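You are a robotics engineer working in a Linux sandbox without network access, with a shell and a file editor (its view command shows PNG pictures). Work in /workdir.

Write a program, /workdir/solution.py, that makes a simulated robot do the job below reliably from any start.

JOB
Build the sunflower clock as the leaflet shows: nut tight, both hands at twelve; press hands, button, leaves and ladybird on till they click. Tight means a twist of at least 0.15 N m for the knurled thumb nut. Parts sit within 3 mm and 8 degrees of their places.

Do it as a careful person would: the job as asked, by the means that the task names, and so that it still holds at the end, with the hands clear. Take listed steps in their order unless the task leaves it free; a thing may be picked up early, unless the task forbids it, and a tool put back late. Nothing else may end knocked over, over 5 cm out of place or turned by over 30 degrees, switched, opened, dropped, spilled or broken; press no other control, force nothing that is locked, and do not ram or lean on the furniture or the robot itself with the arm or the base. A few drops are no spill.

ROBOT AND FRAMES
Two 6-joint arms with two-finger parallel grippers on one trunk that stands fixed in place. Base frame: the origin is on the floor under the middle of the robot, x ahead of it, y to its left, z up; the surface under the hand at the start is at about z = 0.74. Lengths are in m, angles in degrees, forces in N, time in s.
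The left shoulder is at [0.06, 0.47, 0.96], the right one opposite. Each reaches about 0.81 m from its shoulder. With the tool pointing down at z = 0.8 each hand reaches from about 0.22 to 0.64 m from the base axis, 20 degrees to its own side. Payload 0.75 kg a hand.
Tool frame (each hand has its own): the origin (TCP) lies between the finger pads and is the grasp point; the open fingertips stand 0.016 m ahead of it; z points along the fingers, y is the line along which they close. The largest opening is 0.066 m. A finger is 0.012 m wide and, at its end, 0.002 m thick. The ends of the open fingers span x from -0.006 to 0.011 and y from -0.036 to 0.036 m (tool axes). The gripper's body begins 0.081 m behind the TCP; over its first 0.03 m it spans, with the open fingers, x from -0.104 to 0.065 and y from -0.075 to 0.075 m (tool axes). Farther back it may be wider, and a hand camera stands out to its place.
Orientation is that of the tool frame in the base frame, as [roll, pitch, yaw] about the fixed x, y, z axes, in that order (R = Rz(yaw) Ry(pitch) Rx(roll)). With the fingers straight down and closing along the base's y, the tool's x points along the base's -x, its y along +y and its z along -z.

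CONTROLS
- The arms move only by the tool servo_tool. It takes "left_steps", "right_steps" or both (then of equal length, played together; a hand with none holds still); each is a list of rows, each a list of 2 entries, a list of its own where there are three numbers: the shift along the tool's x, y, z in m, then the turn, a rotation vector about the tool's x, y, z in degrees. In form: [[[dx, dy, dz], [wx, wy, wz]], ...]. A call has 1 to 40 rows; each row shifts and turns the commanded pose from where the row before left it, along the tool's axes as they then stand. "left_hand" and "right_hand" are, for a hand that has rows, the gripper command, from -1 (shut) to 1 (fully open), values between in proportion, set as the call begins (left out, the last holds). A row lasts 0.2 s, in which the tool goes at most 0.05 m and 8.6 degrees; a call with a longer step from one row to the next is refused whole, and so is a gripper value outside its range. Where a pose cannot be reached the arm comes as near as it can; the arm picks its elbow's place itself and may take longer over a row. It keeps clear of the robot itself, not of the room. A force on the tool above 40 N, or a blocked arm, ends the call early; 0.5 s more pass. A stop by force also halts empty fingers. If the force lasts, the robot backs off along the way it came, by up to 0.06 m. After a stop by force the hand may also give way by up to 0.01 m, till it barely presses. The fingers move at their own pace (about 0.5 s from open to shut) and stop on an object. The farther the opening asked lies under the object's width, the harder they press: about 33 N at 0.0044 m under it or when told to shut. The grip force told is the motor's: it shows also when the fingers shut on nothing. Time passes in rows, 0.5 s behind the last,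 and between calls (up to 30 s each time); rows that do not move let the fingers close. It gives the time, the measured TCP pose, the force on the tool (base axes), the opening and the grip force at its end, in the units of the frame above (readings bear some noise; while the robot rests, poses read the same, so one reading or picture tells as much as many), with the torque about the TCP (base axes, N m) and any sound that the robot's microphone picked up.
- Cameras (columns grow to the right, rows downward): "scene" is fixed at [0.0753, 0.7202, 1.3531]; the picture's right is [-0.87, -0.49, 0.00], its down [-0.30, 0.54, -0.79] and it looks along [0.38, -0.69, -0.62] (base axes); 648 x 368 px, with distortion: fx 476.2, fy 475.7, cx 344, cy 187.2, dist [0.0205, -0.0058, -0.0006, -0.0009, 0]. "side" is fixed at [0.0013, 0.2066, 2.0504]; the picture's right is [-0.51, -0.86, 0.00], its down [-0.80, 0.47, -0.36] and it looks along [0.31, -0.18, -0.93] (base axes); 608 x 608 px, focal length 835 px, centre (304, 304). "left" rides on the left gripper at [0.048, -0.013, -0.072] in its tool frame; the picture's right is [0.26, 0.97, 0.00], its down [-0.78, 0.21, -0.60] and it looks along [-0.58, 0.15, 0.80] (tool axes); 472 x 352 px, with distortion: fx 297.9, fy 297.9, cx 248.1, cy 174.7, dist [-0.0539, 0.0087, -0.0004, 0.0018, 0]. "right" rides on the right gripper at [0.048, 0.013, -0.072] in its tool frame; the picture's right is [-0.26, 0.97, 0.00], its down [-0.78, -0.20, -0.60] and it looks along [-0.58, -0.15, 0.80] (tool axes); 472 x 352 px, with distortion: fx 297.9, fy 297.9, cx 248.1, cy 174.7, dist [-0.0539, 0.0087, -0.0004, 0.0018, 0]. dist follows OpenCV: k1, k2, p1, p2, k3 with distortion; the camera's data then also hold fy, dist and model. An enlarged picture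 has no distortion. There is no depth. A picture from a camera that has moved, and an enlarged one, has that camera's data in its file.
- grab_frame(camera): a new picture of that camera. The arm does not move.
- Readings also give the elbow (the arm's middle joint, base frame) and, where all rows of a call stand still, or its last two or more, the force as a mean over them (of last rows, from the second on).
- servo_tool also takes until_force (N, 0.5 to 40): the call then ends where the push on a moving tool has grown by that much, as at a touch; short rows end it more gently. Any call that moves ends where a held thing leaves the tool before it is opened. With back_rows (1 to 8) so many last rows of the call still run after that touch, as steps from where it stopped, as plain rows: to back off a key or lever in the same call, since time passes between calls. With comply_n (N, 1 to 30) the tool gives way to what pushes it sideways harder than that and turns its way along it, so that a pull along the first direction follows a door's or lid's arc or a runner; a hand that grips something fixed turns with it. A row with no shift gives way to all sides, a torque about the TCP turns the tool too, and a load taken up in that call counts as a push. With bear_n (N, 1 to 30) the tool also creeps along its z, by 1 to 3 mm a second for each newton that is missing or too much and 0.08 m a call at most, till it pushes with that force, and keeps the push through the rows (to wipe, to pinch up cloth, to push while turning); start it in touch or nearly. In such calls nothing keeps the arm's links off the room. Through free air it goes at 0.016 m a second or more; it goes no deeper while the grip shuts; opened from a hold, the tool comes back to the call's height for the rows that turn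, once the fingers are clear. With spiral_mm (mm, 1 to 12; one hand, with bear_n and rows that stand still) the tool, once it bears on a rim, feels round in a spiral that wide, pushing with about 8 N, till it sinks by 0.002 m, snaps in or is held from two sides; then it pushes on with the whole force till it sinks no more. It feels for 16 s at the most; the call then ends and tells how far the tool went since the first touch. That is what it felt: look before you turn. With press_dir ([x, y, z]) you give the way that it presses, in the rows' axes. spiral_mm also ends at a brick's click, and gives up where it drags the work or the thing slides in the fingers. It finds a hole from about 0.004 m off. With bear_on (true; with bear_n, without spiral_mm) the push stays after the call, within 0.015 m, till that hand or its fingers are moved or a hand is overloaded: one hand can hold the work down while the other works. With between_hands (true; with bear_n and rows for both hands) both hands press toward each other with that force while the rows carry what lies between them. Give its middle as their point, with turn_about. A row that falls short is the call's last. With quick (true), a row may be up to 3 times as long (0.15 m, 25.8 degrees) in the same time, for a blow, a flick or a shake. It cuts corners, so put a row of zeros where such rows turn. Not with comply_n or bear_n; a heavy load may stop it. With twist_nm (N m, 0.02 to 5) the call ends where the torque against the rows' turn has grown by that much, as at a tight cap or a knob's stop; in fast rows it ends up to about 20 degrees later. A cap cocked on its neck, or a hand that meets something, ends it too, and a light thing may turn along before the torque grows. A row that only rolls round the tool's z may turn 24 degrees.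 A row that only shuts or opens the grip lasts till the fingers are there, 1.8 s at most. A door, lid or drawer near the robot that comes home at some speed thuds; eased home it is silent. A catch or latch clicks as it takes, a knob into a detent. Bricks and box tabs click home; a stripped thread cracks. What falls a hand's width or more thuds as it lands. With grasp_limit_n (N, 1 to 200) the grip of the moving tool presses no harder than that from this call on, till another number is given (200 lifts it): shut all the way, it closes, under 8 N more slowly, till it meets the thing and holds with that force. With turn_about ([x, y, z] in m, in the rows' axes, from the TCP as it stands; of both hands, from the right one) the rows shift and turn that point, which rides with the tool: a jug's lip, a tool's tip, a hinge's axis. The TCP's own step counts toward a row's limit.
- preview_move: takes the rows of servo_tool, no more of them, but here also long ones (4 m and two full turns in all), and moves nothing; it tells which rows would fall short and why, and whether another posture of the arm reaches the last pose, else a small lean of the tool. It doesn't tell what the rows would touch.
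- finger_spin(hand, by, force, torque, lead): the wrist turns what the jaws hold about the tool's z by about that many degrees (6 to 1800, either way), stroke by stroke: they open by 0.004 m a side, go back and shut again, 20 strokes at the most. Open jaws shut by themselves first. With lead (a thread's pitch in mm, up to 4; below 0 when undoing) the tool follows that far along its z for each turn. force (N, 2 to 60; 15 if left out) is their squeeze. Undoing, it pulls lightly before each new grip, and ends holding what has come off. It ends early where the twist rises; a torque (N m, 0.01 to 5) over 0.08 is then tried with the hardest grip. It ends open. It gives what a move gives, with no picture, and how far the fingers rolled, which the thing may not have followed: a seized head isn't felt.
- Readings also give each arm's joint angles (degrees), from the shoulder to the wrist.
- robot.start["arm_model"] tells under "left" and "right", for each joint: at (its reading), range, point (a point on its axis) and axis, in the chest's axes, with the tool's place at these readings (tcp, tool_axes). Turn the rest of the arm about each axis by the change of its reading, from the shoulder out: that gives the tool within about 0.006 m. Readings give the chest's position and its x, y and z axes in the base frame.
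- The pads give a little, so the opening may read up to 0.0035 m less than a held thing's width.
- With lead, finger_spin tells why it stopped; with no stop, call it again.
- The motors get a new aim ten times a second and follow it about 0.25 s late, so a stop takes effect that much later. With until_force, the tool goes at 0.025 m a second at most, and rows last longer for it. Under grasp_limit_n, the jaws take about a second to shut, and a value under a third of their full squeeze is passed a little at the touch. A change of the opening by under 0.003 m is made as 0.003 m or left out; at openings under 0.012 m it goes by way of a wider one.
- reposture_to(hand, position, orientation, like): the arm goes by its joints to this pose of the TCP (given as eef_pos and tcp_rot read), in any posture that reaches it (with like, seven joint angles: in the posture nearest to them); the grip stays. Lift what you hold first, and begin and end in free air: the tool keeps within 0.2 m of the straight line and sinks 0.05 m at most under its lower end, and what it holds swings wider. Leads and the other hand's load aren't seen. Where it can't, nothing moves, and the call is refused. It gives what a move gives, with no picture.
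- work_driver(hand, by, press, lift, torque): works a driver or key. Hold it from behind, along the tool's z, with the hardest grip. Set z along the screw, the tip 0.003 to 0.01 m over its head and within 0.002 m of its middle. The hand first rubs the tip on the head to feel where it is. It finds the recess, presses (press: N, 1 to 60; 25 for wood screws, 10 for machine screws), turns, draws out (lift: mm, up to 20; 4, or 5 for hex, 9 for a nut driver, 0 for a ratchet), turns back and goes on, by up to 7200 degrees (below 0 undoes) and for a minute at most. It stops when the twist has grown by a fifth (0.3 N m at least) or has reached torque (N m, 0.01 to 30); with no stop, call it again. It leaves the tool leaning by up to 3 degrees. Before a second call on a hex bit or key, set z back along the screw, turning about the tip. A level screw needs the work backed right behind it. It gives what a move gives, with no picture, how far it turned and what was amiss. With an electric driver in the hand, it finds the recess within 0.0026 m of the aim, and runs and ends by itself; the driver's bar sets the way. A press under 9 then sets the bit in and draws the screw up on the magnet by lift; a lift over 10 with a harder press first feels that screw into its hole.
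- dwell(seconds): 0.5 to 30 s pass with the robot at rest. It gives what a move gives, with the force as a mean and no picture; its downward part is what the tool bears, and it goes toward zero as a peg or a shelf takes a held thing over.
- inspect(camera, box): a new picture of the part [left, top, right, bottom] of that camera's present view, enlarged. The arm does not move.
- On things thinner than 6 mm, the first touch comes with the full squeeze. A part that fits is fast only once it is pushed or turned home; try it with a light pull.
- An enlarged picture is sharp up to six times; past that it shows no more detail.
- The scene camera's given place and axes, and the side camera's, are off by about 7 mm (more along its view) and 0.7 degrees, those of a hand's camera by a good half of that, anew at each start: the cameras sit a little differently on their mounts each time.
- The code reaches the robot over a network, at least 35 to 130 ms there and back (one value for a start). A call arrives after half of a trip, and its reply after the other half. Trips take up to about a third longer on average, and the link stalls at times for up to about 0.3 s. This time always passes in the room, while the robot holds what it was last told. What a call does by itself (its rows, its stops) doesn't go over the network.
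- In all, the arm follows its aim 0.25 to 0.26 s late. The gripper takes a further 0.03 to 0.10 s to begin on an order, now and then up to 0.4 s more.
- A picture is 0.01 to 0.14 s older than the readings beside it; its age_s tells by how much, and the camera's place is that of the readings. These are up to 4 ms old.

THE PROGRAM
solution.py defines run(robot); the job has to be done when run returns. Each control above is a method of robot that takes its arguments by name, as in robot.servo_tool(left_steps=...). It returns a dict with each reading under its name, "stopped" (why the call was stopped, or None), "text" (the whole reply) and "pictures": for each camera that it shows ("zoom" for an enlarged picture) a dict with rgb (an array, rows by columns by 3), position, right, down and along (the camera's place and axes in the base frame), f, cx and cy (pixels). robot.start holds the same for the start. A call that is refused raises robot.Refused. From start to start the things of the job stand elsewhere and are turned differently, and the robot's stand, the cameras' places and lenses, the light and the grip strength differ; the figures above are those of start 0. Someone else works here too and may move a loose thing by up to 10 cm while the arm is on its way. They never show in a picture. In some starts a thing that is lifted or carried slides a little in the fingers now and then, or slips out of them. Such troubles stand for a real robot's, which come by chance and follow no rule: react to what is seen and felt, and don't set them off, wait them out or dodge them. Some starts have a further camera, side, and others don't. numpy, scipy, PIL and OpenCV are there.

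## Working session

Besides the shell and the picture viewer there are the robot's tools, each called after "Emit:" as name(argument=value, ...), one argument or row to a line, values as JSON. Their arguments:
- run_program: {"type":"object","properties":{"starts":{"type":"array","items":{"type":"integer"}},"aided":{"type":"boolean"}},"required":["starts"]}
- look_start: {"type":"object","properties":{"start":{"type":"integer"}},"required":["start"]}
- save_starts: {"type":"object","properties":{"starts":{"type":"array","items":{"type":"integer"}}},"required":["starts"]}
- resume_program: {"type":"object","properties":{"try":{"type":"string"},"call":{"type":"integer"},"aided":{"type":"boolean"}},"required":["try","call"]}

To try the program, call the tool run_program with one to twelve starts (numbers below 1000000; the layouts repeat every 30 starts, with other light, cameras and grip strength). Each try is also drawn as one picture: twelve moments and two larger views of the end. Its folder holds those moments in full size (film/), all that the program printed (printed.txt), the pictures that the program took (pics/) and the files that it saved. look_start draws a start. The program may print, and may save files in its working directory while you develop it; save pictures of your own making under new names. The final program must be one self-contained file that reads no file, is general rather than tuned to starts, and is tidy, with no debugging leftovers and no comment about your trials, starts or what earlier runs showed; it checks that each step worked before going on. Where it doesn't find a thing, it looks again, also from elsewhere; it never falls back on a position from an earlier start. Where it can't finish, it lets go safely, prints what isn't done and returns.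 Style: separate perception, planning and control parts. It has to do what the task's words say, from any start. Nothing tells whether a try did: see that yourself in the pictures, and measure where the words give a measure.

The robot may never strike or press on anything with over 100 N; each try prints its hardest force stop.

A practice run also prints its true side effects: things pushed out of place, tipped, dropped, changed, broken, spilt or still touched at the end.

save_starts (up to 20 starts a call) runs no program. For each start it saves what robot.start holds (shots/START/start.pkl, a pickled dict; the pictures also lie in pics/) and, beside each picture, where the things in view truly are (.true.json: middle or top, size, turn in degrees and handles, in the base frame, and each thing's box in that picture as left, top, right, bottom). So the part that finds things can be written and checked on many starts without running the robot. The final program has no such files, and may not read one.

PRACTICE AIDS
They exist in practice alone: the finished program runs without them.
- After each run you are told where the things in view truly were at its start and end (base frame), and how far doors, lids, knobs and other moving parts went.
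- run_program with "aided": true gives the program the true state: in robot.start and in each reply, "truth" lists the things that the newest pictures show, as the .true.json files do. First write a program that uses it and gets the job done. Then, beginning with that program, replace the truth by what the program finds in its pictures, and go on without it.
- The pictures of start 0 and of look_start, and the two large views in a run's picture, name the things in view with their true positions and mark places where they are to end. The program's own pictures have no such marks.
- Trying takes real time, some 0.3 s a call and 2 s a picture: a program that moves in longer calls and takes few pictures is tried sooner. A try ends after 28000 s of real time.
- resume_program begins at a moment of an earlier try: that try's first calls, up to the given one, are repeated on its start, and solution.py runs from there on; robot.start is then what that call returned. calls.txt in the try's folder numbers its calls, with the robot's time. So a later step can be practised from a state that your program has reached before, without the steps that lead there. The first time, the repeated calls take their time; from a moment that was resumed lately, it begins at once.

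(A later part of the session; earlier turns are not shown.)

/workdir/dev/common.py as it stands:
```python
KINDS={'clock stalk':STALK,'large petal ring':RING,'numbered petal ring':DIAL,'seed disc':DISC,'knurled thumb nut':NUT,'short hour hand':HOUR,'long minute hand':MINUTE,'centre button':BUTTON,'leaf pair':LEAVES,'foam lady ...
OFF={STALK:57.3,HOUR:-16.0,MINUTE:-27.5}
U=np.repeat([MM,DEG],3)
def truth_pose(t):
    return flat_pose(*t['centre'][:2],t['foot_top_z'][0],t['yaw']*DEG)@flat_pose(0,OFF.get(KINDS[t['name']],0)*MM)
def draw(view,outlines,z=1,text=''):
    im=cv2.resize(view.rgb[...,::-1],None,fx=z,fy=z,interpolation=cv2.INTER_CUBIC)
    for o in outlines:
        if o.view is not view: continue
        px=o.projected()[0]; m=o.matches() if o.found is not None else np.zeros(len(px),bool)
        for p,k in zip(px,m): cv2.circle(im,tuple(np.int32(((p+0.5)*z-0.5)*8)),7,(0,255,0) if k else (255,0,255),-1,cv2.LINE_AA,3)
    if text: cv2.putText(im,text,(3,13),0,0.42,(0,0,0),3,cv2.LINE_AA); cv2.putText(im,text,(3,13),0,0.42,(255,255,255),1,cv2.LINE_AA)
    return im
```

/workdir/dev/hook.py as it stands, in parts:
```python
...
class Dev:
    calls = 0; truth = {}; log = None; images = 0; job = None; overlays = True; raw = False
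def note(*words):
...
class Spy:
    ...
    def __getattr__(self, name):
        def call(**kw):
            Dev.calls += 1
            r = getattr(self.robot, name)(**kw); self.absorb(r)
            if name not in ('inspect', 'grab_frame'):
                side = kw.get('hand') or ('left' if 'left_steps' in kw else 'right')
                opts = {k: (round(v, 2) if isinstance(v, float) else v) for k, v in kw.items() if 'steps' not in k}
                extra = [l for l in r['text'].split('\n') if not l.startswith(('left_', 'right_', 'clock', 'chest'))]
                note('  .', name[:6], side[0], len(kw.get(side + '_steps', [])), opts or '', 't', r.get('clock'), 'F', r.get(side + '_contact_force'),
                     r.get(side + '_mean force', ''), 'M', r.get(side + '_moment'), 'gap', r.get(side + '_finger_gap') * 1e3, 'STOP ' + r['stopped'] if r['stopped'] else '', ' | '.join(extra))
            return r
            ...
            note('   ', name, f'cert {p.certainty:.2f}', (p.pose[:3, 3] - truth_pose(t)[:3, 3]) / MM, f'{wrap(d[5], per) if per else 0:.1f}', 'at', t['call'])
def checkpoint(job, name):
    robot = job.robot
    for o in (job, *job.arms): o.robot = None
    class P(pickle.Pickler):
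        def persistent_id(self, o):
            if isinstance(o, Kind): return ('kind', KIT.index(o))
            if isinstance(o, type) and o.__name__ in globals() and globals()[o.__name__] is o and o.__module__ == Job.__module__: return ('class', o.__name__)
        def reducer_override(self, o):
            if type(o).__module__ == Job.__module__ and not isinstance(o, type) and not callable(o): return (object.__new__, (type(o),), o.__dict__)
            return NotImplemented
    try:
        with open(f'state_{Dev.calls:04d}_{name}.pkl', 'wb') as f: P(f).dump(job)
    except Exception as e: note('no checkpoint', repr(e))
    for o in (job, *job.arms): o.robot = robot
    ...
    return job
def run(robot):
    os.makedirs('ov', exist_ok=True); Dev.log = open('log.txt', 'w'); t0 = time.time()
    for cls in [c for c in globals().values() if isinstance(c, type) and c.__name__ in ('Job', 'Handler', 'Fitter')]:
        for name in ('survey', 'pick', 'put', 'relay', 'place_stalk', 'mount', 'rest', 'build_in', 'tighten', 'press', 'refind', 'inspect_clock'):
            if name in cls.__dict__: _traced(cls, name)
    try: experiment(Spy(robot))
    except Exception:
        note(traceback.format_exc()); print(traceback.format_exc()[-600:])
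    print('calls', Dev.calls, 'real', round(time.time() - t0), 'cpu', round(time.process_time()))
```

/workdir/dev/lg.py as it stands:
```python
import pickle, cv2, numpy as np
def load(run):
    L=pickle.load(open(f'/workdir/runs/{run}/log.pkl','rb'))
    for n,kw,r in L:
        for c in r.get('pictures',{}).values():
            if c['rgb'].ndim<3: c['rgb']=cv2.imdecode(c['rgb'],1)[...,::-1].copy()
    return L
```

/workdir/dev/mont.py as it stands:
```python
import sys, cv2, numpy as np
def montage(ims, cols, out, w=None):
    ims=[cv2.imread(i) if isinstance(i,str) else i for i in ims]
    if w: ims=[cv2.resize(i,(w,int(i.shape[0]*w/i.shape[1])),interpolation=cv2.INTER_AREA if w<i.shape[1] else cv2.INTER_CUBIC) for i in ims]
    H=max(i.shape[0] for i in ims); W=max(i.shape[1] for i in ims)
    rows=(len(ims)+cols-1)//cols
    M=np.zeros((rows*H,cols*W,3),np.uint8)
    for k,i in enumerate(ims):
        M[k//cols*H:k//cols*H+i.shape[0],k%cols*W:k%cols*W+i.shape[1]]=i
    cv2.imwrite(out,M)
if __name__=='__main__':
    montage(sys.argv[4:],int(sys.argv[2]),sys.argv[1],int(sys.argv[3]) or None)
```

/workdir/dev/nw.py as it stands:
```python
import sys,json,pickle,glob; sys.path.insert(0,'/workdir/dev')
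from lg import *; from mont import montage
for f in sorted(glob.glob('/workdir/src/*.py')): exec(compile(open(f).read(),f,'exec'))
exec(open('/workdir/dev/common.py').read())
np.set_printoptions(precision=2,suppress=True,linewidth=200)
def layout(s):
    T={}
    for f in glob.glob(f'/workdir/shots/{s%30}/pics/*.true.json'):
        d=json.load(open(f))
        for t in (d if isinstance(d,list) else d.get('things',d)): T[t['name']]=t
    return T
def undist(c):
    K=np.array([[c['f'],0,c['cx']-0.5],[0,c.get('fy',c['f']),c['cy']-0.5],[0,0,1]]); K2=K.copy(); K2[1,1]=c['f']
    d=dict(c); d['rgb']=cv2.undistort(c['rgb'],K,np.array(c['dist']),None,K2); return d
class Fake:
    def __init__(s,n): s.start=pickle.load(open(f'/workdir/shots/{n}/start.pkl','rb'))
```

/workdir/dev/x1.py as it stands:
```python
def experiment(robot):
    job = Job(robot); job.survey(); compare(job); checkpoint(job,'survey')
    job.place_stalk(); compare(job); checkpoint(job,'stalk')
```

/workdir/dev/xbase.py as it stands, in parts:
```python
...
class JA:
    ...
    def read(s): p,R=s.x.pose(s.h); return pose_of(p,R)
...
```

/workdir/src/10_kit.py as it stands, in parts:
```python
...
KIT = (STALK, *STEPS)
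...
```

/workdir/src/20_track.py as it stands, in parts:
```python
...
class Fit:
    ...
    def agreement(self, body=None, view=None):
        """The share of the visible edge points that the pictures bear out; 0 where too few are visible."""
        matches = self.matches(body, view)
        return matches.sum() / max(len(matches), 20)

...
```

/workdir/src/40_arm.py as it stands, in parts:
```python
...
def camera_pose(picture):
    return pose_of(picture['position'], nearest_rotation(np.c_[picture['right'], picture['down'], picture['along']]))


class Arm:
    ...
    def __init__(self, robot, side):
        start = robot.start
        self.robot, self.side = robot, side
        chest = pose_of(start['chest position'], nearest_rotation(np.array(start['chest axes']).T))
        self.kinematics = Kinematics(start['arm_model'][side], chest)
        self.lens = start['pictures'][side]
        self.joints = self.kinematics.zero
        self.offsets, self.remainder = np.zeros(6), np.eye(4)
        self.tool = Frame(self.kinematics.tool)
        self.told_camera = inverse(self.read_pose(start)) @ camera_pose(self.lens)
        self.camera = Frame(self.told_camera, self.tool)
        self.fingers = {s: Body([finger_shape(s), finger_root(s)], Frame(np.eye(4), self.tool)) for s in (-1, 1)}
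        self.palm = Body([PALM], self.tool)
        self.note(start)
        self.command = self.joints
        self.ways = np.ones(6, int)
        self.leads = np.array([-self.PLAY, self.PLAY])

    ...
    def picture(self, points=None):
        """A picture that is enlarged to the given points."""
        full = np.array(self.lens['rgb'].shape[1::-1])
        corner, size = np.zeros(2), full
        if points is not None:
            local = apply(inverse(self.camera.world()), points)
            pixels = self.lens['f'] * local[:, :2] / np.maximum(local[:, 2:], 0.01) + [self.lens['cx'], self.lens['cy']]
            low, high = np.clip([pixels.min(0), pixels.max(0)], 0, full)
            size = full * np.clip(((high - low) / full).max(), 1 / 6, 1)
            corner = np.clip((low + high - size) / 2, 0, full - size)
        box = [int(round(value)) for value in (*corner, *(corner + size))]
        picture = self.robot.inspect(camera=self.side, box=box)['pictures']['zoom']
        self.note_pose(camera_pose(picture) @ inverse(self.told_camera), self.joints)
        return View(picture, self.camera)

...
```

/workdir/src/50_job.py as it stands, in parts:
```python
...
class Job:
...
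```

```bash
cd /workdir; cut -c1-190 runs/011_start3/log.txt; grep -v '  \. ' runs/011_start0/log.txt | head -40; ls runs/011_start0/ runs/011_start0/ov | tail -60 | tr '\n' ' '
```

```text
[0] >> survey
[1]   . servo_ l 2 {'left_hand': 1.0} t 1.00 F [0.8, -0.5, -0.4] [0.19, -0.3, 0.06] M [-0.01, -0.01, 0.02] gap 65.90  left joints allow a turn about the tool's z of: [220.0, -120.0]
[3]   . servo_ l 2 {'left_hand': -0.24} t 2.30 F [0.1, 0.1, -0.7] [0.16, -0.3, -0.01] M [-0.04, 0.0, -0.02] gap 24.70  left joints allow a turn about the tool's z of: [220.0, -120.0]
[5]   . servo_ l 2 {'left_hand': 1.0} t 3.60 F [0.5, 0.0, 0.0] [0.22, -0.04, -0.12] M [-0.01, -0.04, -0.02] gap 65.90  left joints allow a turn about the tool's z of: [220.0, -120.0]
[6]   . servo_ r 2 {'right_hand': 1.0} t 4.60 F [-0.2, -0.4, 0.2] [-0.05, -0.83, -0.19] M [0.02, 0.02, 0.03] gap 65.90  right joints allow a turn about the tool's z of: [120.0, -220.0]
[8]   . servo_ r 2 {'right_hand': -0.24} t 6.00 F [1.4, 1.3, 1.0] [0.71, 0.96, 0.72] M [-0.12, 0.03, 0.05] gap 25.30  right joints allow a turn about the tool's z of: [120.0, -220.0]
[10]   . servo_ r 2 {'right_hand': 1.0} t 7.20 F [-0.8, -0.6, -1.0] [0.0, -0.42, -0.28] M [0.1, -0.07, -0.04] gap 65.70  right joints allow a turn about the tool's z of: [120.0, -220.0]
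[11]   . servo_ r 12  t 10.20 F [-3.1, 0.7, -1.9]  M [0.02, -0.08, -0.02] gap 65.70  right joints allow a turn about the tool's z of: [180.0, -160.0]
[12]   . servo_ l 4  t 11.70 F [-4.6, 4.1, -2.8]  M [-0.07, -0.09, 0.03] gap 65.90  left joints allow a turn about the tool's z of: [220.0, -130.0]
[26]   . servo_ l 6  t 16.50 F [2.1, -5.5, 0.7]  M [0.1, 0.01, -0.04] gap 65.90  left joints allow a turn about the tool's z of: [230.0, -110.0]
[39]   . servo_ l 7  t 20.70 F [2.4, -2.1, 0.7]  M [-0.12, -0.04, 0.02] gap 65.90  left joints allow a turn about the tool's z of: [210.0, -130.0]
[50]   . servo_ l 7  t 24.30 F [-3.4, 1.3, -1.6]  M [-0.09, -0.06, 0.02] gap 65.90  left joints allow a turn about the tool's z of: [200.0, -140.0]
[59]   . servo_ l 9  t 28.10 F [3.6, 1.2, 0.1]  M [-0.03, -0.14, -0.01] gap 65.90  left joints allow a turn about the tool's z of: [160.0, -180.0]
[60]   . servo_ r 15  t 31.80 F [-4.6, -5.9, -3.1]  M [0.05, -0.1, 0.02] gap 65.70  right joints allow a turn about the tool's z of: [120.0, -220.0]
[67]   . servo_ r 6  t 34.90 F [2.8, 5.8, 1.2]  M [-0.06, 0.08, 0.07] gap 65.70  right joints allow a turn about the tool's z of: [110.0, -230.0]
[71]   . servo_ r 7  t 37.40 F [3.0, 3.2, 0.6]  M [0.11, -0.12, -0.03] gap 65.70  right joints allow a turn about the tool's z of: [130.0, -210.0]
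[73]   . servo_ r 7  t 39.60 F [-4.3, -1.8, -2.3]  M [0.07, -0.08, 0.02] gap 65.70  right joints allow a turn about the tool's z of: [140.0, -200.0]
[76]   . servo_ r 8  t 42.10 F [3.8, -0.5, 1.4]  M [0.05, -0.15, 0.0] gap 65.70  right joints allow a turn about the tool's z of: [180.0, -160.0]
[77]   . servo_ l 11  t 44.90 F [-3.4, 2.9, -1.9]  M [-0.04, -0.1, 0.04] gap 65.90  left joints allow a turn about the tool's z of: [220.0, -130.0]
[92]   . servo_ l 17  t 51.40 F [7.9, -7.2, 2.3]  M [0.03, 0.06, -0.02] gap 65.90  left joints allow a turn about the tool's z of: [220.0, -120.0]
[99]   . servo_ l 4  t 53.90 F [-0.6, 0.7, -1.5]  M [-0.1, -0.1, 0.02] gap 65.90  left joints allow a turn about the tool's z of: [230.0, -110.0]
[107]   . servo_ l 5  t 56.90 F [3.3, -7.1, 2.8]  M [0.14, -0.01, -0.03] gap 65.90  left joints allow a turn about the tool's z of: [240.0, -100.0]
[115]   . servo_ l 14  t 61.60 F [4.2, -0.5, 0.1]  M [-0.05, -0.05, 0.03] gap 65.90  left joints allow a turn about the tool's z of: [190.0, -150.0]
[125]   . servo_ l 4  t 64.50 F [-2.8, -1.0, -1.8]  M [-0.03, -0.14, -0.01] gap 65.90  left joints allow a turn about the tool's z of: [160.0, -180.0]
[126]   . servo_ r 11  t 67.40 F [-3.3, -3.3, -1.4]  M [0.03, -0.11, 0.0] gap 65.70  right joints allow a turn about the tool's z of: [130.0, -220.0]
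[131]   . servo_ r 18  t 72.40 F [8.2, 8.1, 2.2]  M [-0.02, 0.07, 0.0] gap 65.70  right joints allow a turn about the tool's z of: [120.0, -220.0]
[137]   . servo_ r 4  t 74.90 F [0.0, 0.0, -2.5]  M [0.06, -0.05, -0.01] gap 65.70  right joints allow a turn about the tool's z of: [110.0, -230.0]
[143]   . servo_ r 5  t 77.60 F [3.5, 7.6, 2.8]  M [-0.14, 0.01, 0.01] gap 65.70  right joints allow a turn about the tool's z of: [100.0, -240.0]
[149]   . servo_ r 14  t 82.00 F [3.9, 1.8, 0.7]  M [0.08, -0.09, -0.04] gap 65.70  right joints allow a turn about the tool's z of: [150.0, -190.0]
[151]   . servo_ r 4  t 83.60 F [-2.5, -0.1, -2.1]  M [0.07, -0.11, -0.01] gap 65.70  right joints allow a turn about the tool's z of: [180.0, -160.0]
[151]     clock stalk cert 0.92 [-1.47  1.34  0.  ] 1.4 at 151
[151]     large petal ring cert 0.88 [-4.77  0.51  0.  ] 1.1 at 151
[151]     numbered petal ring cert 0.92 [ 0.36 -2.28  0.  ] -1.0 at 151
[151]     seed disc cert 0.86 [-1.64  1.83  0.  ] 0.0 at 151
[151]     knurled thumb nut cert 0.58 [ 2.01 -1.7  -0.  ] 0.0 at 151
[151]     short hour hand cert 0.94 [ 3.55  3.98 -0.  ] 0.9 at 151
[151]     long minute hand cert 0.96 [0.26 0.99 0.  ] -1.2 at 151
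[151]     centre button cert 0.87 [2.25 4.45 0.  ] 0.0 at 151
[151]     leaf pair cert 0.89 [-0.5   3.75 -0.  ] 0.6 at 151
[151]     foam ladybird cert 1.00 [-5.7  -2.39 -0.  ] 0.0 at 151
[151] >> place_stalk
[151] >> relay thumb nut
[151] >> pick thumb nut right tilt 0 cost 0.5
[151] >> rest left
[152]   . servo_ r 20  t 89.50 F [0.7, 1.3, 1.5]  M [-0.07, 0.06, -0.04] gap 65.70  right joints allow a turn about the tool's z of: [110.0, -230.0]
[153]   . servo_ r 2 {'right_hand': 0.33} t 90.70 F [-1.2, -2.1, 0.9] [-0.55, -0.85, 1.34] M [0.02, 0.0, 0.0] gap 43.90  right joints allow a turn about the tool's z of: [110.0, -230.0]
[155]   . servo_ r 2  t 91.80 F [0.4, 1.5, 1.0]  M [-0.09, 0.0, 0.02] gap 43.90  right joints allow a turn about the tool's z of: [120.0, -230.0]
[157]   . servo_ r 1  t 92.80 F [0.8, 0.7, 1.9]  M [-0.08, 0.03, -0.03] gap 43.90  right joints allow a turn about the tool's z of: [120.0, -230.0]
[159]   . servo_ r 1  t 93.70 F [-0.5, -1.1, 1.5]  M [-0.05, -0.01, 0.02] gap 43.90  right joints allow a turn about the tool's z of: [120.0, -230.0]
[160] grip error [ 0.15 -0.05  0.02]
[161]   . servo_ r 2 {'right_hand': -1.0} t 95.00 F [-0.6, -0.2, 6.2] [-0.52, -0.62, 4.75] M [-0.08, 0.06, 0.01] gap 25.30  right joints allow a turn about the tool's z of: [120.0, -230.0]
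[161] gap 25.30 26
[162] hold [ 0.09  0.03  0.44  0.   -0.1  -0.04]
[163]   . servo_ r 2  t 96.30 F [0.1, 1.6, -3.5]  M [0.03, -0.07, -0.01] gap 25.30  right joints allow a turn about the tool's z of: [120.0, -230.0]
[164] hold [ 0.09  0.03  0.44  0.   -0.1  -0.04]
[164] >> put thumb nut right tilt 0 cost 0.5
[165]   . servo_ r 4  t 97.80 F [0.5, 0.8, 1.5]  M [-0.11, 0.06, 0.01] gap 25.30  right joints allow a turn about the tool's z of: [110.0, -230.0]
[166] hold [ 0.09  0.03  0.44  0.   -0.1  -0.04]
[167]   . servo_ r 1  t 98.70 F [-2.4, -1.9, 12.2]  M [-0.17, 0.19, -0.05] gap 25.50  right joints allow a turn about the tool's z of: [110.0, -230.0]
[168]   . servo_ r 2 {'right_hand': 0.33} t 100.80 F [0.8, 0.7, 0.0] [0.66, 0.91, 0.2] M [-0.09, 0.02, 0.03] gap 44.30  right joints allow a turn about the tool's z of: [110.0, -230.0]
[169]   . servo_ r 3  t 101.90 F [0.0, 0.2, -3.5]  M [0.08, -0.06, 0.02] gap 44.30  right joints allow a turn about the tool's z of: [110.0, -230.0]
[170] put [ 0.5   0.86 -0.   -0.    0.   -0.25]
[170] >> relay button
[170] >> pick button right tilt 0 cost 0.8
[170] >> rest left
[171]   . servo_ r 16  t 106.30 F [-0.2, 1.1, 1.5]  M [-0.09, 0.1, -0.02] gap 44.30  right joints allow a turn about the tool's z of: [170.0, -170.0]
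[172]   . servo_ r 2 {'right_hand': 0.0} t 107.50 F [0.0, 1.4, 1.8] [0.59, 1.53, 1.97] M [-0.11, 0.04, -0.01] gap 33.30  right joints allow a turn about the tool's z of: [170.0, -170.0]
[174]   . servo_ r 2  t 108.50 F [0.5, 1.2, 1.7]  M [-0.11, 0.05, 0.01] gap 33.30  right joints allow a turn about the tool's z of: [170.0, -170.0]
[176]   . servo_ r 1  t 109.40 F [-2.2, -4.8, 1.5]  M [-0.08, 0.04, -0.03] gap 33.30  right joints allow a turn about the tool's z of: [170.0, -170.0]
[178]   . servo_ r 1  t 110.30 F [1.0, 2.0, 1.0]  M [-0.15, 0.05, 0.02] gap 33.30  right joints allow a turn about the tool's z of: [170.0, -170.0]
[179] grip error [-2.18  0.2  -1.29]
[180]   . servo_ r 1  t 111.20 F [4.3, 6.6, -2.1]  M [-0.07, 0.06, -0.02] gap 33.30  right joints allow a turn about the tool's z of: [170.0, -170.0]
[181] grip error [ 0.07 -0.3   1.18]
[182]   . servo_ r 1  t 112.10 F [3.6, 4.8, -3.7]  M [-0.02, 0.04, 0.02] gap 33.30  right joints allow a turn about the tool's z of: [170.0, -170.0]
[183] grip error [0.9  0.34 0.72]
[184]   . servo_ r 2 {'right_hand': -1.0} t 113.40 F [2.6, 5.9, 0.4] [2.58, 4.46, -0.9] M [0.07, -0.01, -0.01] gap 13.70  right joints allow a turn about the tool's z of: [170.0, -170.0]
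[184] gap 13.70 15
[185] hold [ 0.49  0.87  0.52 -0.08  0.19  0.2 ]
[186]   . servo_ r 1  t 114.40 F [0.2, -0.2, -2.1]  M [0.1, -0.02, 0.0] gap 13.70  right joints allow a turn about the tool's z of: [170.0, -170.0]
[187] hold [ 0.33  0.77  1.29  1.85 -2.22  0.2 ]
[187] >> put button right tilt 0 cost 0.8
[188]   . servo_ r 5  t 116.10 F [0.7, 0.2, 1.1]  M [-0.1, 0.05, 0.0] gap 13.70  right joints allow a turn about the tool's z of: [170.0, -170.0]
[189] hold [ 0.2   0.67  1.66  1.61 -2.46  0.22]
[190]   . servo_ r 1  t 117.00 F [-2.3, -5.0, 9.6]  M [-0.16, 0.03, 0.01] gap 13.70  right joints allow a turn about the tool's z of: [170.0, -170.0]
[191]   . servo_ r 2 {'right_hand': 0.0} t 119.00 F [0.4, 0.8, -0.2] [-0.04, 0.05, 0.24] M [-0.03, 0.01, 0.02] gap 32.70  right joints allow a turn about the tool's z of: [170.0, -170.0]
[192]   . servo_ r 3  t 120.20 F [0.6, 0.0, -2.7]  M [0.11, 0.01, -0.05] gap 32.70  right joints allow a turn about the tool's z of: [170.0, -170.0]
[193] put [ 1.86  3.9  -0.   -0.    0.   -0.24]
[193] >> pick stalk left tilt 0 cost 1.6
[193] >> rest right
[194]   . servo_ r 21  t 125.20 F [4.3, -0.6, 1.4]  M [-0.02, -0.12, 0.01] gap 32.70  right joints allow a turn about the tool's z of: [180.0, -160.0]
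[195]   . servo_ l 18  t 129.40 F [0.4, 0.5, 1.2]  M [0.09, 0.09, 0.01] gap 65.90  left joints allow a turn about the tool's z of: [220.0, -120.0]
[196]   . servo_ l 2 {'left_hand': 0.45} t 130.60 F [-1.0, 1.0, 2.2] [-0.59, 0.95, 1.54] M [0.0, 0.1, 0.0] gap 48.10  left joints allow a turn about the tool's z of: [220.0, -120.0]
[198]   . servo_ l 2  t 131.70 F [0.2, -0.4, 1.9]  M [0.1, 0.04, -0.02] gap 48.10  left joints allow a turn about the tool's z of: [220.0, -120.0]
[200]   . servo_ l 1  t 132.60 F [0.7, -0.3, 1.5]  M [0.11, 0.08, -0.02] gap 48.10  left joints allow a turn about the tool's z of: [220.0, -120.0]
[202]   . servo_ l 1  t 133.50 F [-0.3, -0.1, 0.6]  M [0.04, 0.11, 0.01] gap 48.10  left joints allow a turn about the tool's z of: [220.0, -120.0]
[203] grip error [0.04 0.07 0.79]
[204]   . servo_ l 2 {'left_hand': -1.0} t 135.40 F [-0.9, 0.4, 5.7] [-0.65, 0.42, 4.13] M [-0.12, 0.14, 0.0] gap 28.10  left joints allow a turn about the tool's z of: [220.0, -120.0]
[204] gap 28.10 30
[205] hold [-0.    3.75 -0.53  0.05 -0.29 -0.53]
[206]   . servo_ l 2  t 136.50 F [1.0, -0.3, -4.0]  M [-0.05, -0.06, -0.01] gap 28.10  left joints allow a turn about the tool's z of: [220.0, -120.0]
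[207] hold [-0.06  3.91 -0.62  0.06 -0.23 -0.51]
[207] >> put stalk left tilt 0 cost 1.6
[208]   . servo_ l 16  t 140.50 F [0.7, 0.3, 0.5]  M [0.11, 0.07, 0.04] gap 28.10  left joints allow a turn about the tool's z of: [140.0, -200.0]
[209] hold [-0.19  4.31 -0.88  0.24 -0.17 -0.62]
[210]   . servo_ l 1  t 141.50 F [-2.6, 4.8, 4.9]  M [0.4, 0.19, 0.04] gap 28.10  left joints allow a turn about the tool's z of: [140.0, -200.0]
[211]   . servo_ l 2 {'left_hand': 0.45} t 142.70 F [-2.6, 1.5, 1.2] [-1.82, 3.18, 2.15] M [0.12, 0.02, -0.03] gap 48.10  left joints allow a turn about the tool's z of: [140.0, -200.0]
[212]   . servo_ l 2  t 143.70 F [1.0, -0.9, -2.7]  M [-0.06, -0.07, 0.0] gap 48.10  left joints allow a turn about the tool's z of: [140.0, -200.0]
[213] put [-2.13 -0.68  0.   -0.   -0.    0.36]
[213]     clock stalk cert 0.92 [-2.87  0.98  0.  ] 0.4 at 213
[213]     large petal ring cert 0.88 [-4.77  0.51  0.  ] 1.1 at 213
[213]     numbered petal ring cert 0.92 [ 0.36 -2.28  0.  ] -1.0 at 213
[213]     seed disc cert 0.86 [-1.64  1.83  0.  ] 0.0 at 213
[213]     knurled thumb nut cert 0.58 [-1.39 -2.21 -0.  ] 0.0 at 213
[213]     short hour hand cert 0.94 [ 3.55  3.98 -0.  ] 0.9 at 213
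[213]     long minute hand cert 0.96 [0.26 0.99 0.  ] -1.2 at 213
[213]     centre button cert 0.87 [-0.05 -3.14 -0.  ] 0.0 at 213
[213]     leaf pair cert 0.89 [-0.5   3.75 -0.  ] 0.6 at 213
[213]     foam ladybird cert 1.00 [-5.7  -2.39 -0.  ] 0.0 at 213
[0] >> survey
[176]     clock stalk cert 0.93 [4.18 5.02 0.  ] 2.1 at 176
[176]     large petal ring cert 0.96 [-0.51 17.56 -0.  ] 2.1 at 176
[176]     numbered petal ring cert 0.93 [3.39 0.76 0.  ] 4.2 at 176
[176]     seed disc cert 0.90 [-0.45  4.77  0.  ] 0.0 at 176
[176]     knurled thumb nut cert 0.64 [4.7  4.88 0.  ] 0.0 at 176
[176]     short hour hand cert 0.94 [12.82 10.9  -0.  ] 1.9 at 176
[176]     long minute hand cert 0.93 [ 7.46 -6.15  0.  ] 3.3 at 176
[176]     centre button cert 0.89 [ 9.99  8.48 -0.  ] 0.0 at 176
[176]     leaf pair cert 0.89 [-4.8  4.5 -0. ] 2.0 at 176
[176]     foam ladybird cert 1.00 [-0.08  8.51 -0.  ] 0.0 at 176
[176] >> place_stalk
[176] >> relay seed disc
[176] >> pick seed disc left tilt 0 cost 0.5
[176] >> rest right
[185] grip error [-0.39 -1.79  0.1 ]
[187] grip error [-1.72  3.44 -0.16]
[189] grip error [-1.32  0.33  1.  ]
[191] grip error [-1.1  -1.05  0.91]
[192] gap 51.50 56
[193] hold [ 0.57 -0.23 -0.37 -1.12  0.85  1.01]
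[195] hold [ 0.12 -0.39 -1.1  -0.97  2.05  1.44]
[195] >> put seed disc left tilt 0 cost 0.5
[197] hold [ 0.18 -0.35 -1.06 -1.06  1.92  1.67]
[201] put [ 1.53 -0.83 -0.   -0.    0.    0.25]
[201] >> relay thumb nut
[201] >> pick thumb nut right tilt 0 cost 0.5
[201] >> rest left
[205] !! setback pick not seen
[205] !! setback relay not seen
[205] !! setback place_stalk not seen
[205] Traceback (most recent call last):
  File "solution.py", line 1622, in run
    try: experiment(Spy(robot))
         ~~~~~~~~~~^^^^^^^^^^^^
  File "solution.py", line 1628, in experiment
    job.place_stalk(); compare(job); checkpoint(job,'stalk')
    ~~~~~~~~~~~~~~~^^
  File "solution.py", line 1585, in g
    try: return f(self, *a, **k)
0113_0082_examine_leaves.jpg 0114_0083_examine_hour.jpg 0115_0084_examine_hour.jpg 0116_0085_examine_thumb.jpg 0117_0086_examine_thumb.jpg 0118_0087_examine_thumb.jpg 0119_0088_examine_ladybird.jpg 0120_0089_examine_button.jpg 0123_0090_examine_seed.jpg 0124_0091_examine_leaves.jpg 0125_0092_examine_hour.jpg 0126_0093_examine_thumb.jpg 0127_0094_examine_thumb.jpg 0128_0095_examine_thumb.jpg 0129_0096_examine_button.jpg 0130_0097_examine_button.jpg 0133_0098_examine_hour.jpg 0134_0099_examine_hour.jpg 0135_0100_examine_thumb.jpg 0136_0101_examine_ladybird.jpg 0137_0102_examine_ladybird.jpg 0138_0103_examine_ladybird.jpg 0139_0104_examine_button.jpg 0143_0105_examine_leaves.jpg 0144_0106_examine_hour.jpg 0145_0107_examine_thumb.jpg 0146_0108_examine_ladybird.jpg 0147_0109_examine_button.jpg 0150_0110_examine_leaves.jpg 0151_0111_examine_thumb.jpg 0152_0112_examine_button.jpg 0153_0113_examine_button.jpg 0156_0114_examine_leaves.jpg 0157_0115_examine_thumb.jpg 0158_0116_examine_thumb.jpg 0159_0117_examine_button.jpg 0160_0118_examine_button.jpg 0163_0119_examine_leaves.jpg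 0164_0120_examine_hour.jpg 0165_0121_examine_thumb.jpg 0166_0122_examine_thumb.jpg 0167_0123_examine_thumb.jpg 0168_0124_examine_button.jpg 0169_0125_examine_button.jpg 0172_0126_examine_minute.jpg 0173_0127_examine_thumb.jpg 0174_0128_examine_button.jpg 0175_0129_examine_button.jpg 0179_0130_sight_seed.jpg 0181_0131_sight_seed.jpg 0183_0132_sight_seed.jpg 0185_0133_sight_seed.jpg 0187_0134_sight_seed.jpg 0189_0135_sight_seed.jpg 0191_0136_sight_seed.jpg 0193_0137_sight_seed.jpg 0195_0138_sight_held_seed.jpg 0197_0139_sight_held_seed.jpg 0201_0140_sight_seed.jpg 0205_0141_sight_thumb.jpg 
```

```bash
cd /workdir; sed -i "s/if not l.startswith(('left_', 'right_', 'clock', 'chest'))/if not l.startswith(('left_', 'right_', 'clock', 'chest', 'left joints', 'right joints'))/" dev/hook.py; python3 dev/mont.py tmp/a.png 3 0 runs/011_start0/ov/0205* runs/011_start3/ov/015[468]*  runs/011_start3/ov/016[24]* runs/011_start3/ov/018[357]*; python3 -c "
import cv2,glob; print(cv2.imread(glob.glob('runs/011_start0/ov/0205*')[0]).shape)"
```

```text
(351, 472, 3)
```

View /workdir/tmp/a.png

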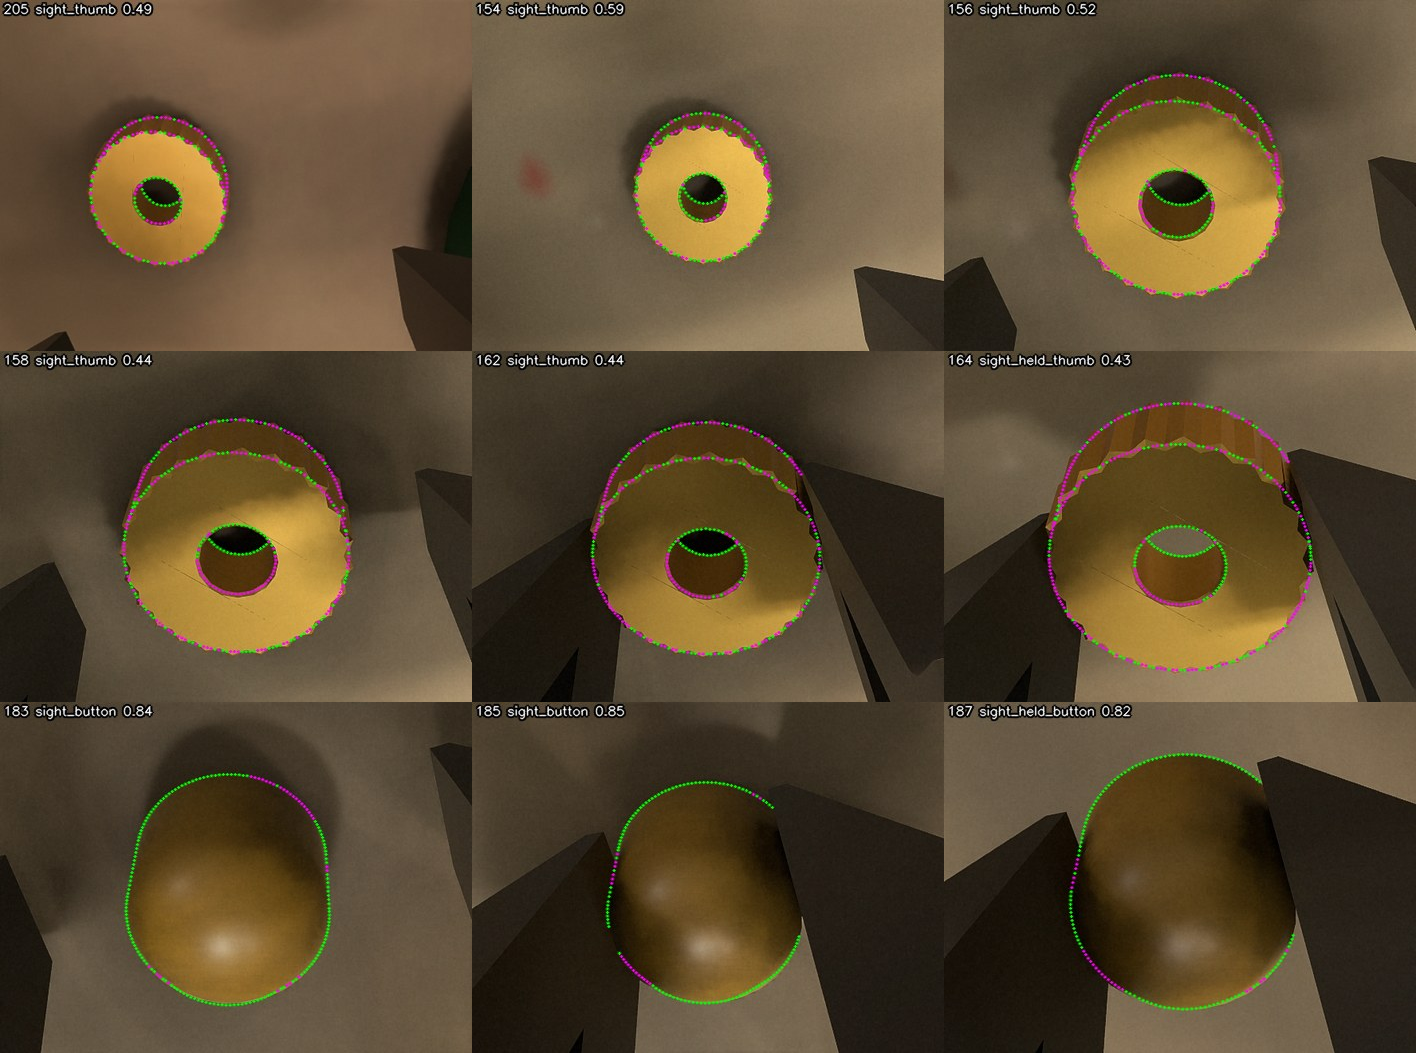

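```bash
cd /workdir; ls runs/011_start3/pics | sed -n '1,12p;300,306p'; ls runs/011_start3/pics | wc -l; du -sh runs/011_start3/pics runs; df -h . | tail -1; cat runs/011_start3/pics/$(ls runs/011_start3/pics | grep json | tail -1) | head -c 900; sed -n '150,160p' runs/011_start3/calls.txt; ls -la runs/011_start3/*.pkl; grep -n checkpoint runs/011_start3/log.txt
```

```text
000_left.json
000_left.png
000_right.json
000_right.png
000_scene.json
000_scene.png
000_side.json
000_side.png
002_zoom.json
002_zoom.png
004_zoom.json
004_zoom.png
230_zoom.png
232_zoom.json
232_zoom.png
237_zoom.json
237_zoom.png
304
31M	runs/011_start3/pics
580M	runs
/dev/vda        252G  2.2G   79G   3% /
{"position": [0.3007, 0.1071, 0.8805], "right": [0.9479, 0.3167, -0.0343], "down": [0.2689, -0.7377, 0.6193], "along": [0.1707, -0.5963, -0.7844], "f": 280.8, "cx": 248.4, "cy": 173.7, "age_s": 0.043}150 82.1 s inspect
151 83.6 s servo_tool
152 89.5 s servo_tool
153 90.7 s servo_tool
154 90.8 s inspect
155 91.8 s servo_tool
156 91.9 s inspect
157 92.8 s servo_tool
158 92.9 s inspect
159 93.7 s servo_tool
160 93.8 s inspect
-rw-r--r-- 1 agent agent 9249713 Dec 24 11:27 runs/011_start3/state_0151_survey.pkl
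-rw-r--r-- 1 agent agent 9249557 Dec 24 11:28 runs/011_start3/state_0213_stalk.pkl
```

```bash
cd /workdir; python3 - <<'E'
p='src/40_arm.py'; s=open(p).read()
s=s.replace("""        self.lens = start['pictures'][side]
""","""        lens = start['pictures'][side]
        self.focal, self.centre = lens['f'], np.array([lens['cx'], lens['cy']])
        self.picture_size = np.array(lens['rgb'].shape[1::-1])
""").replace("camera_pose(self.lens)","camera_pose(lens)")
s=s.replace("full = np.array(self.lens['rgb'].shape[1::-1])","full = self.picture_size")
s=s.replace("pixels = self.lens['f'] * local[:, :2] / np.maximum(local[:, 2:], 0.01) + [self.lens['cx'], self.lens['cy']]","pixels = self.centre + self.focal * local[:, :2] / np.maximum(local[:, 2:], 0.01)")
open(p,'w').write(s)
p='dev/hook.py'; s=open(p).read()
i=s.index('def checkpoint'); j=s.index('def run(robot)')
s=s[:i]+'''import io
def dumps(thing):
    solids = {id(k.solids): i for i, k in enumerate(KIT)}
    class P(pickle.Pickler):
        def persistent_id(self, o):
            if isinstance(o, Kind): return ('kind', KIT.index(o))
            if isinstance(o, list) and id(o) in solids: return ('solids', solids[id(o)])
            if isinstance(o, Spy) or type(o).__name__ == 'Replay': return ('robot', 0)
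            if isinstance(o, dict) and 'clock' in o and 'text' in o: return ('reply', {k: v for k, v in o.items() if k not in ('pictures', 'truth', 'arm_model')})
            if isinstance(o, type) and globals().get(o.__name__) is o and o.__module__ == Job.__module__: return ('class', o.__name__)
        def reducer_override(self, o):
            if type(o).__module__ == Job.__module__ and not isinstance(o, type) and not callable(o): return (object.__new__, (type(o),), o.__dict__)
            return NotImplemented
    f = io.BytesIO(); P(f).dump(thing); return f.getvalue()
def loads(data, robot):
    class Q(pickle.Unpickler):
        def persistent_load(self, k):
            return {'kind': lambda: KIT[k[1]], 'solids': lambda: KIT[k[1]].solids, 'robot': lambda: robot, 'reply': lambda: k[1], 'class': lambda: globals()[k[1]]}[k[0]]()
    return Q(io.BytesIO(data)).load()
def checkpoint(job, name):
    open(f'state_{Dev.calls:04d}_{name}.pkl', 'wb').write(dumps(job))
def restore(path, robot):
    Dev.calls = int(os.path.basename(path).split('_')[1])
    return loads(open(path, 'rb').read(), robot)
def _recorded(name):
    f = getattr(Scene, name)
    def g(self, *a, **k):
        if Dev.shots is not None: return f(self, *a, **k)
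        state = dumps((self, a, k)); Dev.shots = []; first = Dev.calls + 1
        try: return f(self, *a, **k)
        finally:
            what = next((x.kind.name.split()[0] for x in a if isinstance(x, Part)), '')
            pickle.dump((name, state, Dev.shots, dict(Dev.truth)), open(f'rec/{first:04d}_{name}_{what}.pkl', 'wb')); Dev.shots = None
    setattr(Scene, name, g)
'''+s[j:]
s=s.replace("overlays = True; raw = False","overlays = True; shots = None")
s=s.replace("""            if name not in ('inspect', 'grab_frame'):""","""            if name == 'inspect' and Dev.shots is not None:
                Dev.shots.append(dict(r['pictures']['zoom'], rgb=cv2.imencode('.png', r['pictures']['zoom']['rgb'])[1]))
            if name not in ('inspect', 'grab_frame'):""")
s=s.replace("os.makedirs('ov', exist_ok=True);","os.makedirs('ov', exist_ok=True); os.makedirs('rec', exist_ok=True);")
s=s.replace("    try: experiment(","    for name in ('sight', 'sight_held', 'spot', 'watch', 'calibrate', 'review'):\n        if hasattr(Scene, name): _recorded(name)\n    try: experiment(")
open(p,'w').write(s)
E
cat >> dev/nw.py <<'E'
exec(open('/workdir/dev/hook.py').read())
import os
Dev.log=sys.stdout; OVS=[]
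def _overlay(fit,label):
    OVS.append(np.hstack([draw(v,fit.outlines,1,f'{label} '+' '.join(f'{fit.agreement(b,v):.2f}' for b in fit.tracked)) for v in fit.views]))
class Replay:
    def __init__(s,shots): s.shots=[dict(p,rgb=cv2.imdecode(p['rgb'],1)) for p in shots]; s.k=0
    def inspect(s,**kw): s.k+=1; return {'pictures':{'zoom':s.shots[s.k-1]}}
def record(path):
    name,state,shots,truth=pickle.load(open(path,'rb')); r=Replay(shots); scene,a,k=loads(state,r)
    return name,scene,a,k,r,truth
def replay(path):
    name,scene,a,k,r,truth=record(path); return getattr(scene,name)(*a,**k),scene,a
def recs(run,pat='*'): return sorted(glob.glob(f'/workdir/runs/{run}/rec/{pat}.pkl'))
E
cat > tmp/n1.py <<'E'
import cv2,numpy as np,json,glob
# radial profile of the nut's top face
import sys; sys.path.insert(0,'/workdir/dev')
f=[x for x in sorted(glob.glob('/workdir/runs/011_start3/pics/*zoom.png'))]
print(len(f)); 
from mont import montage
montage(f[-32:-20],4,'/workdir/tmp/a.png')
E
python3 tmp/n1.py
```

```text
148
```

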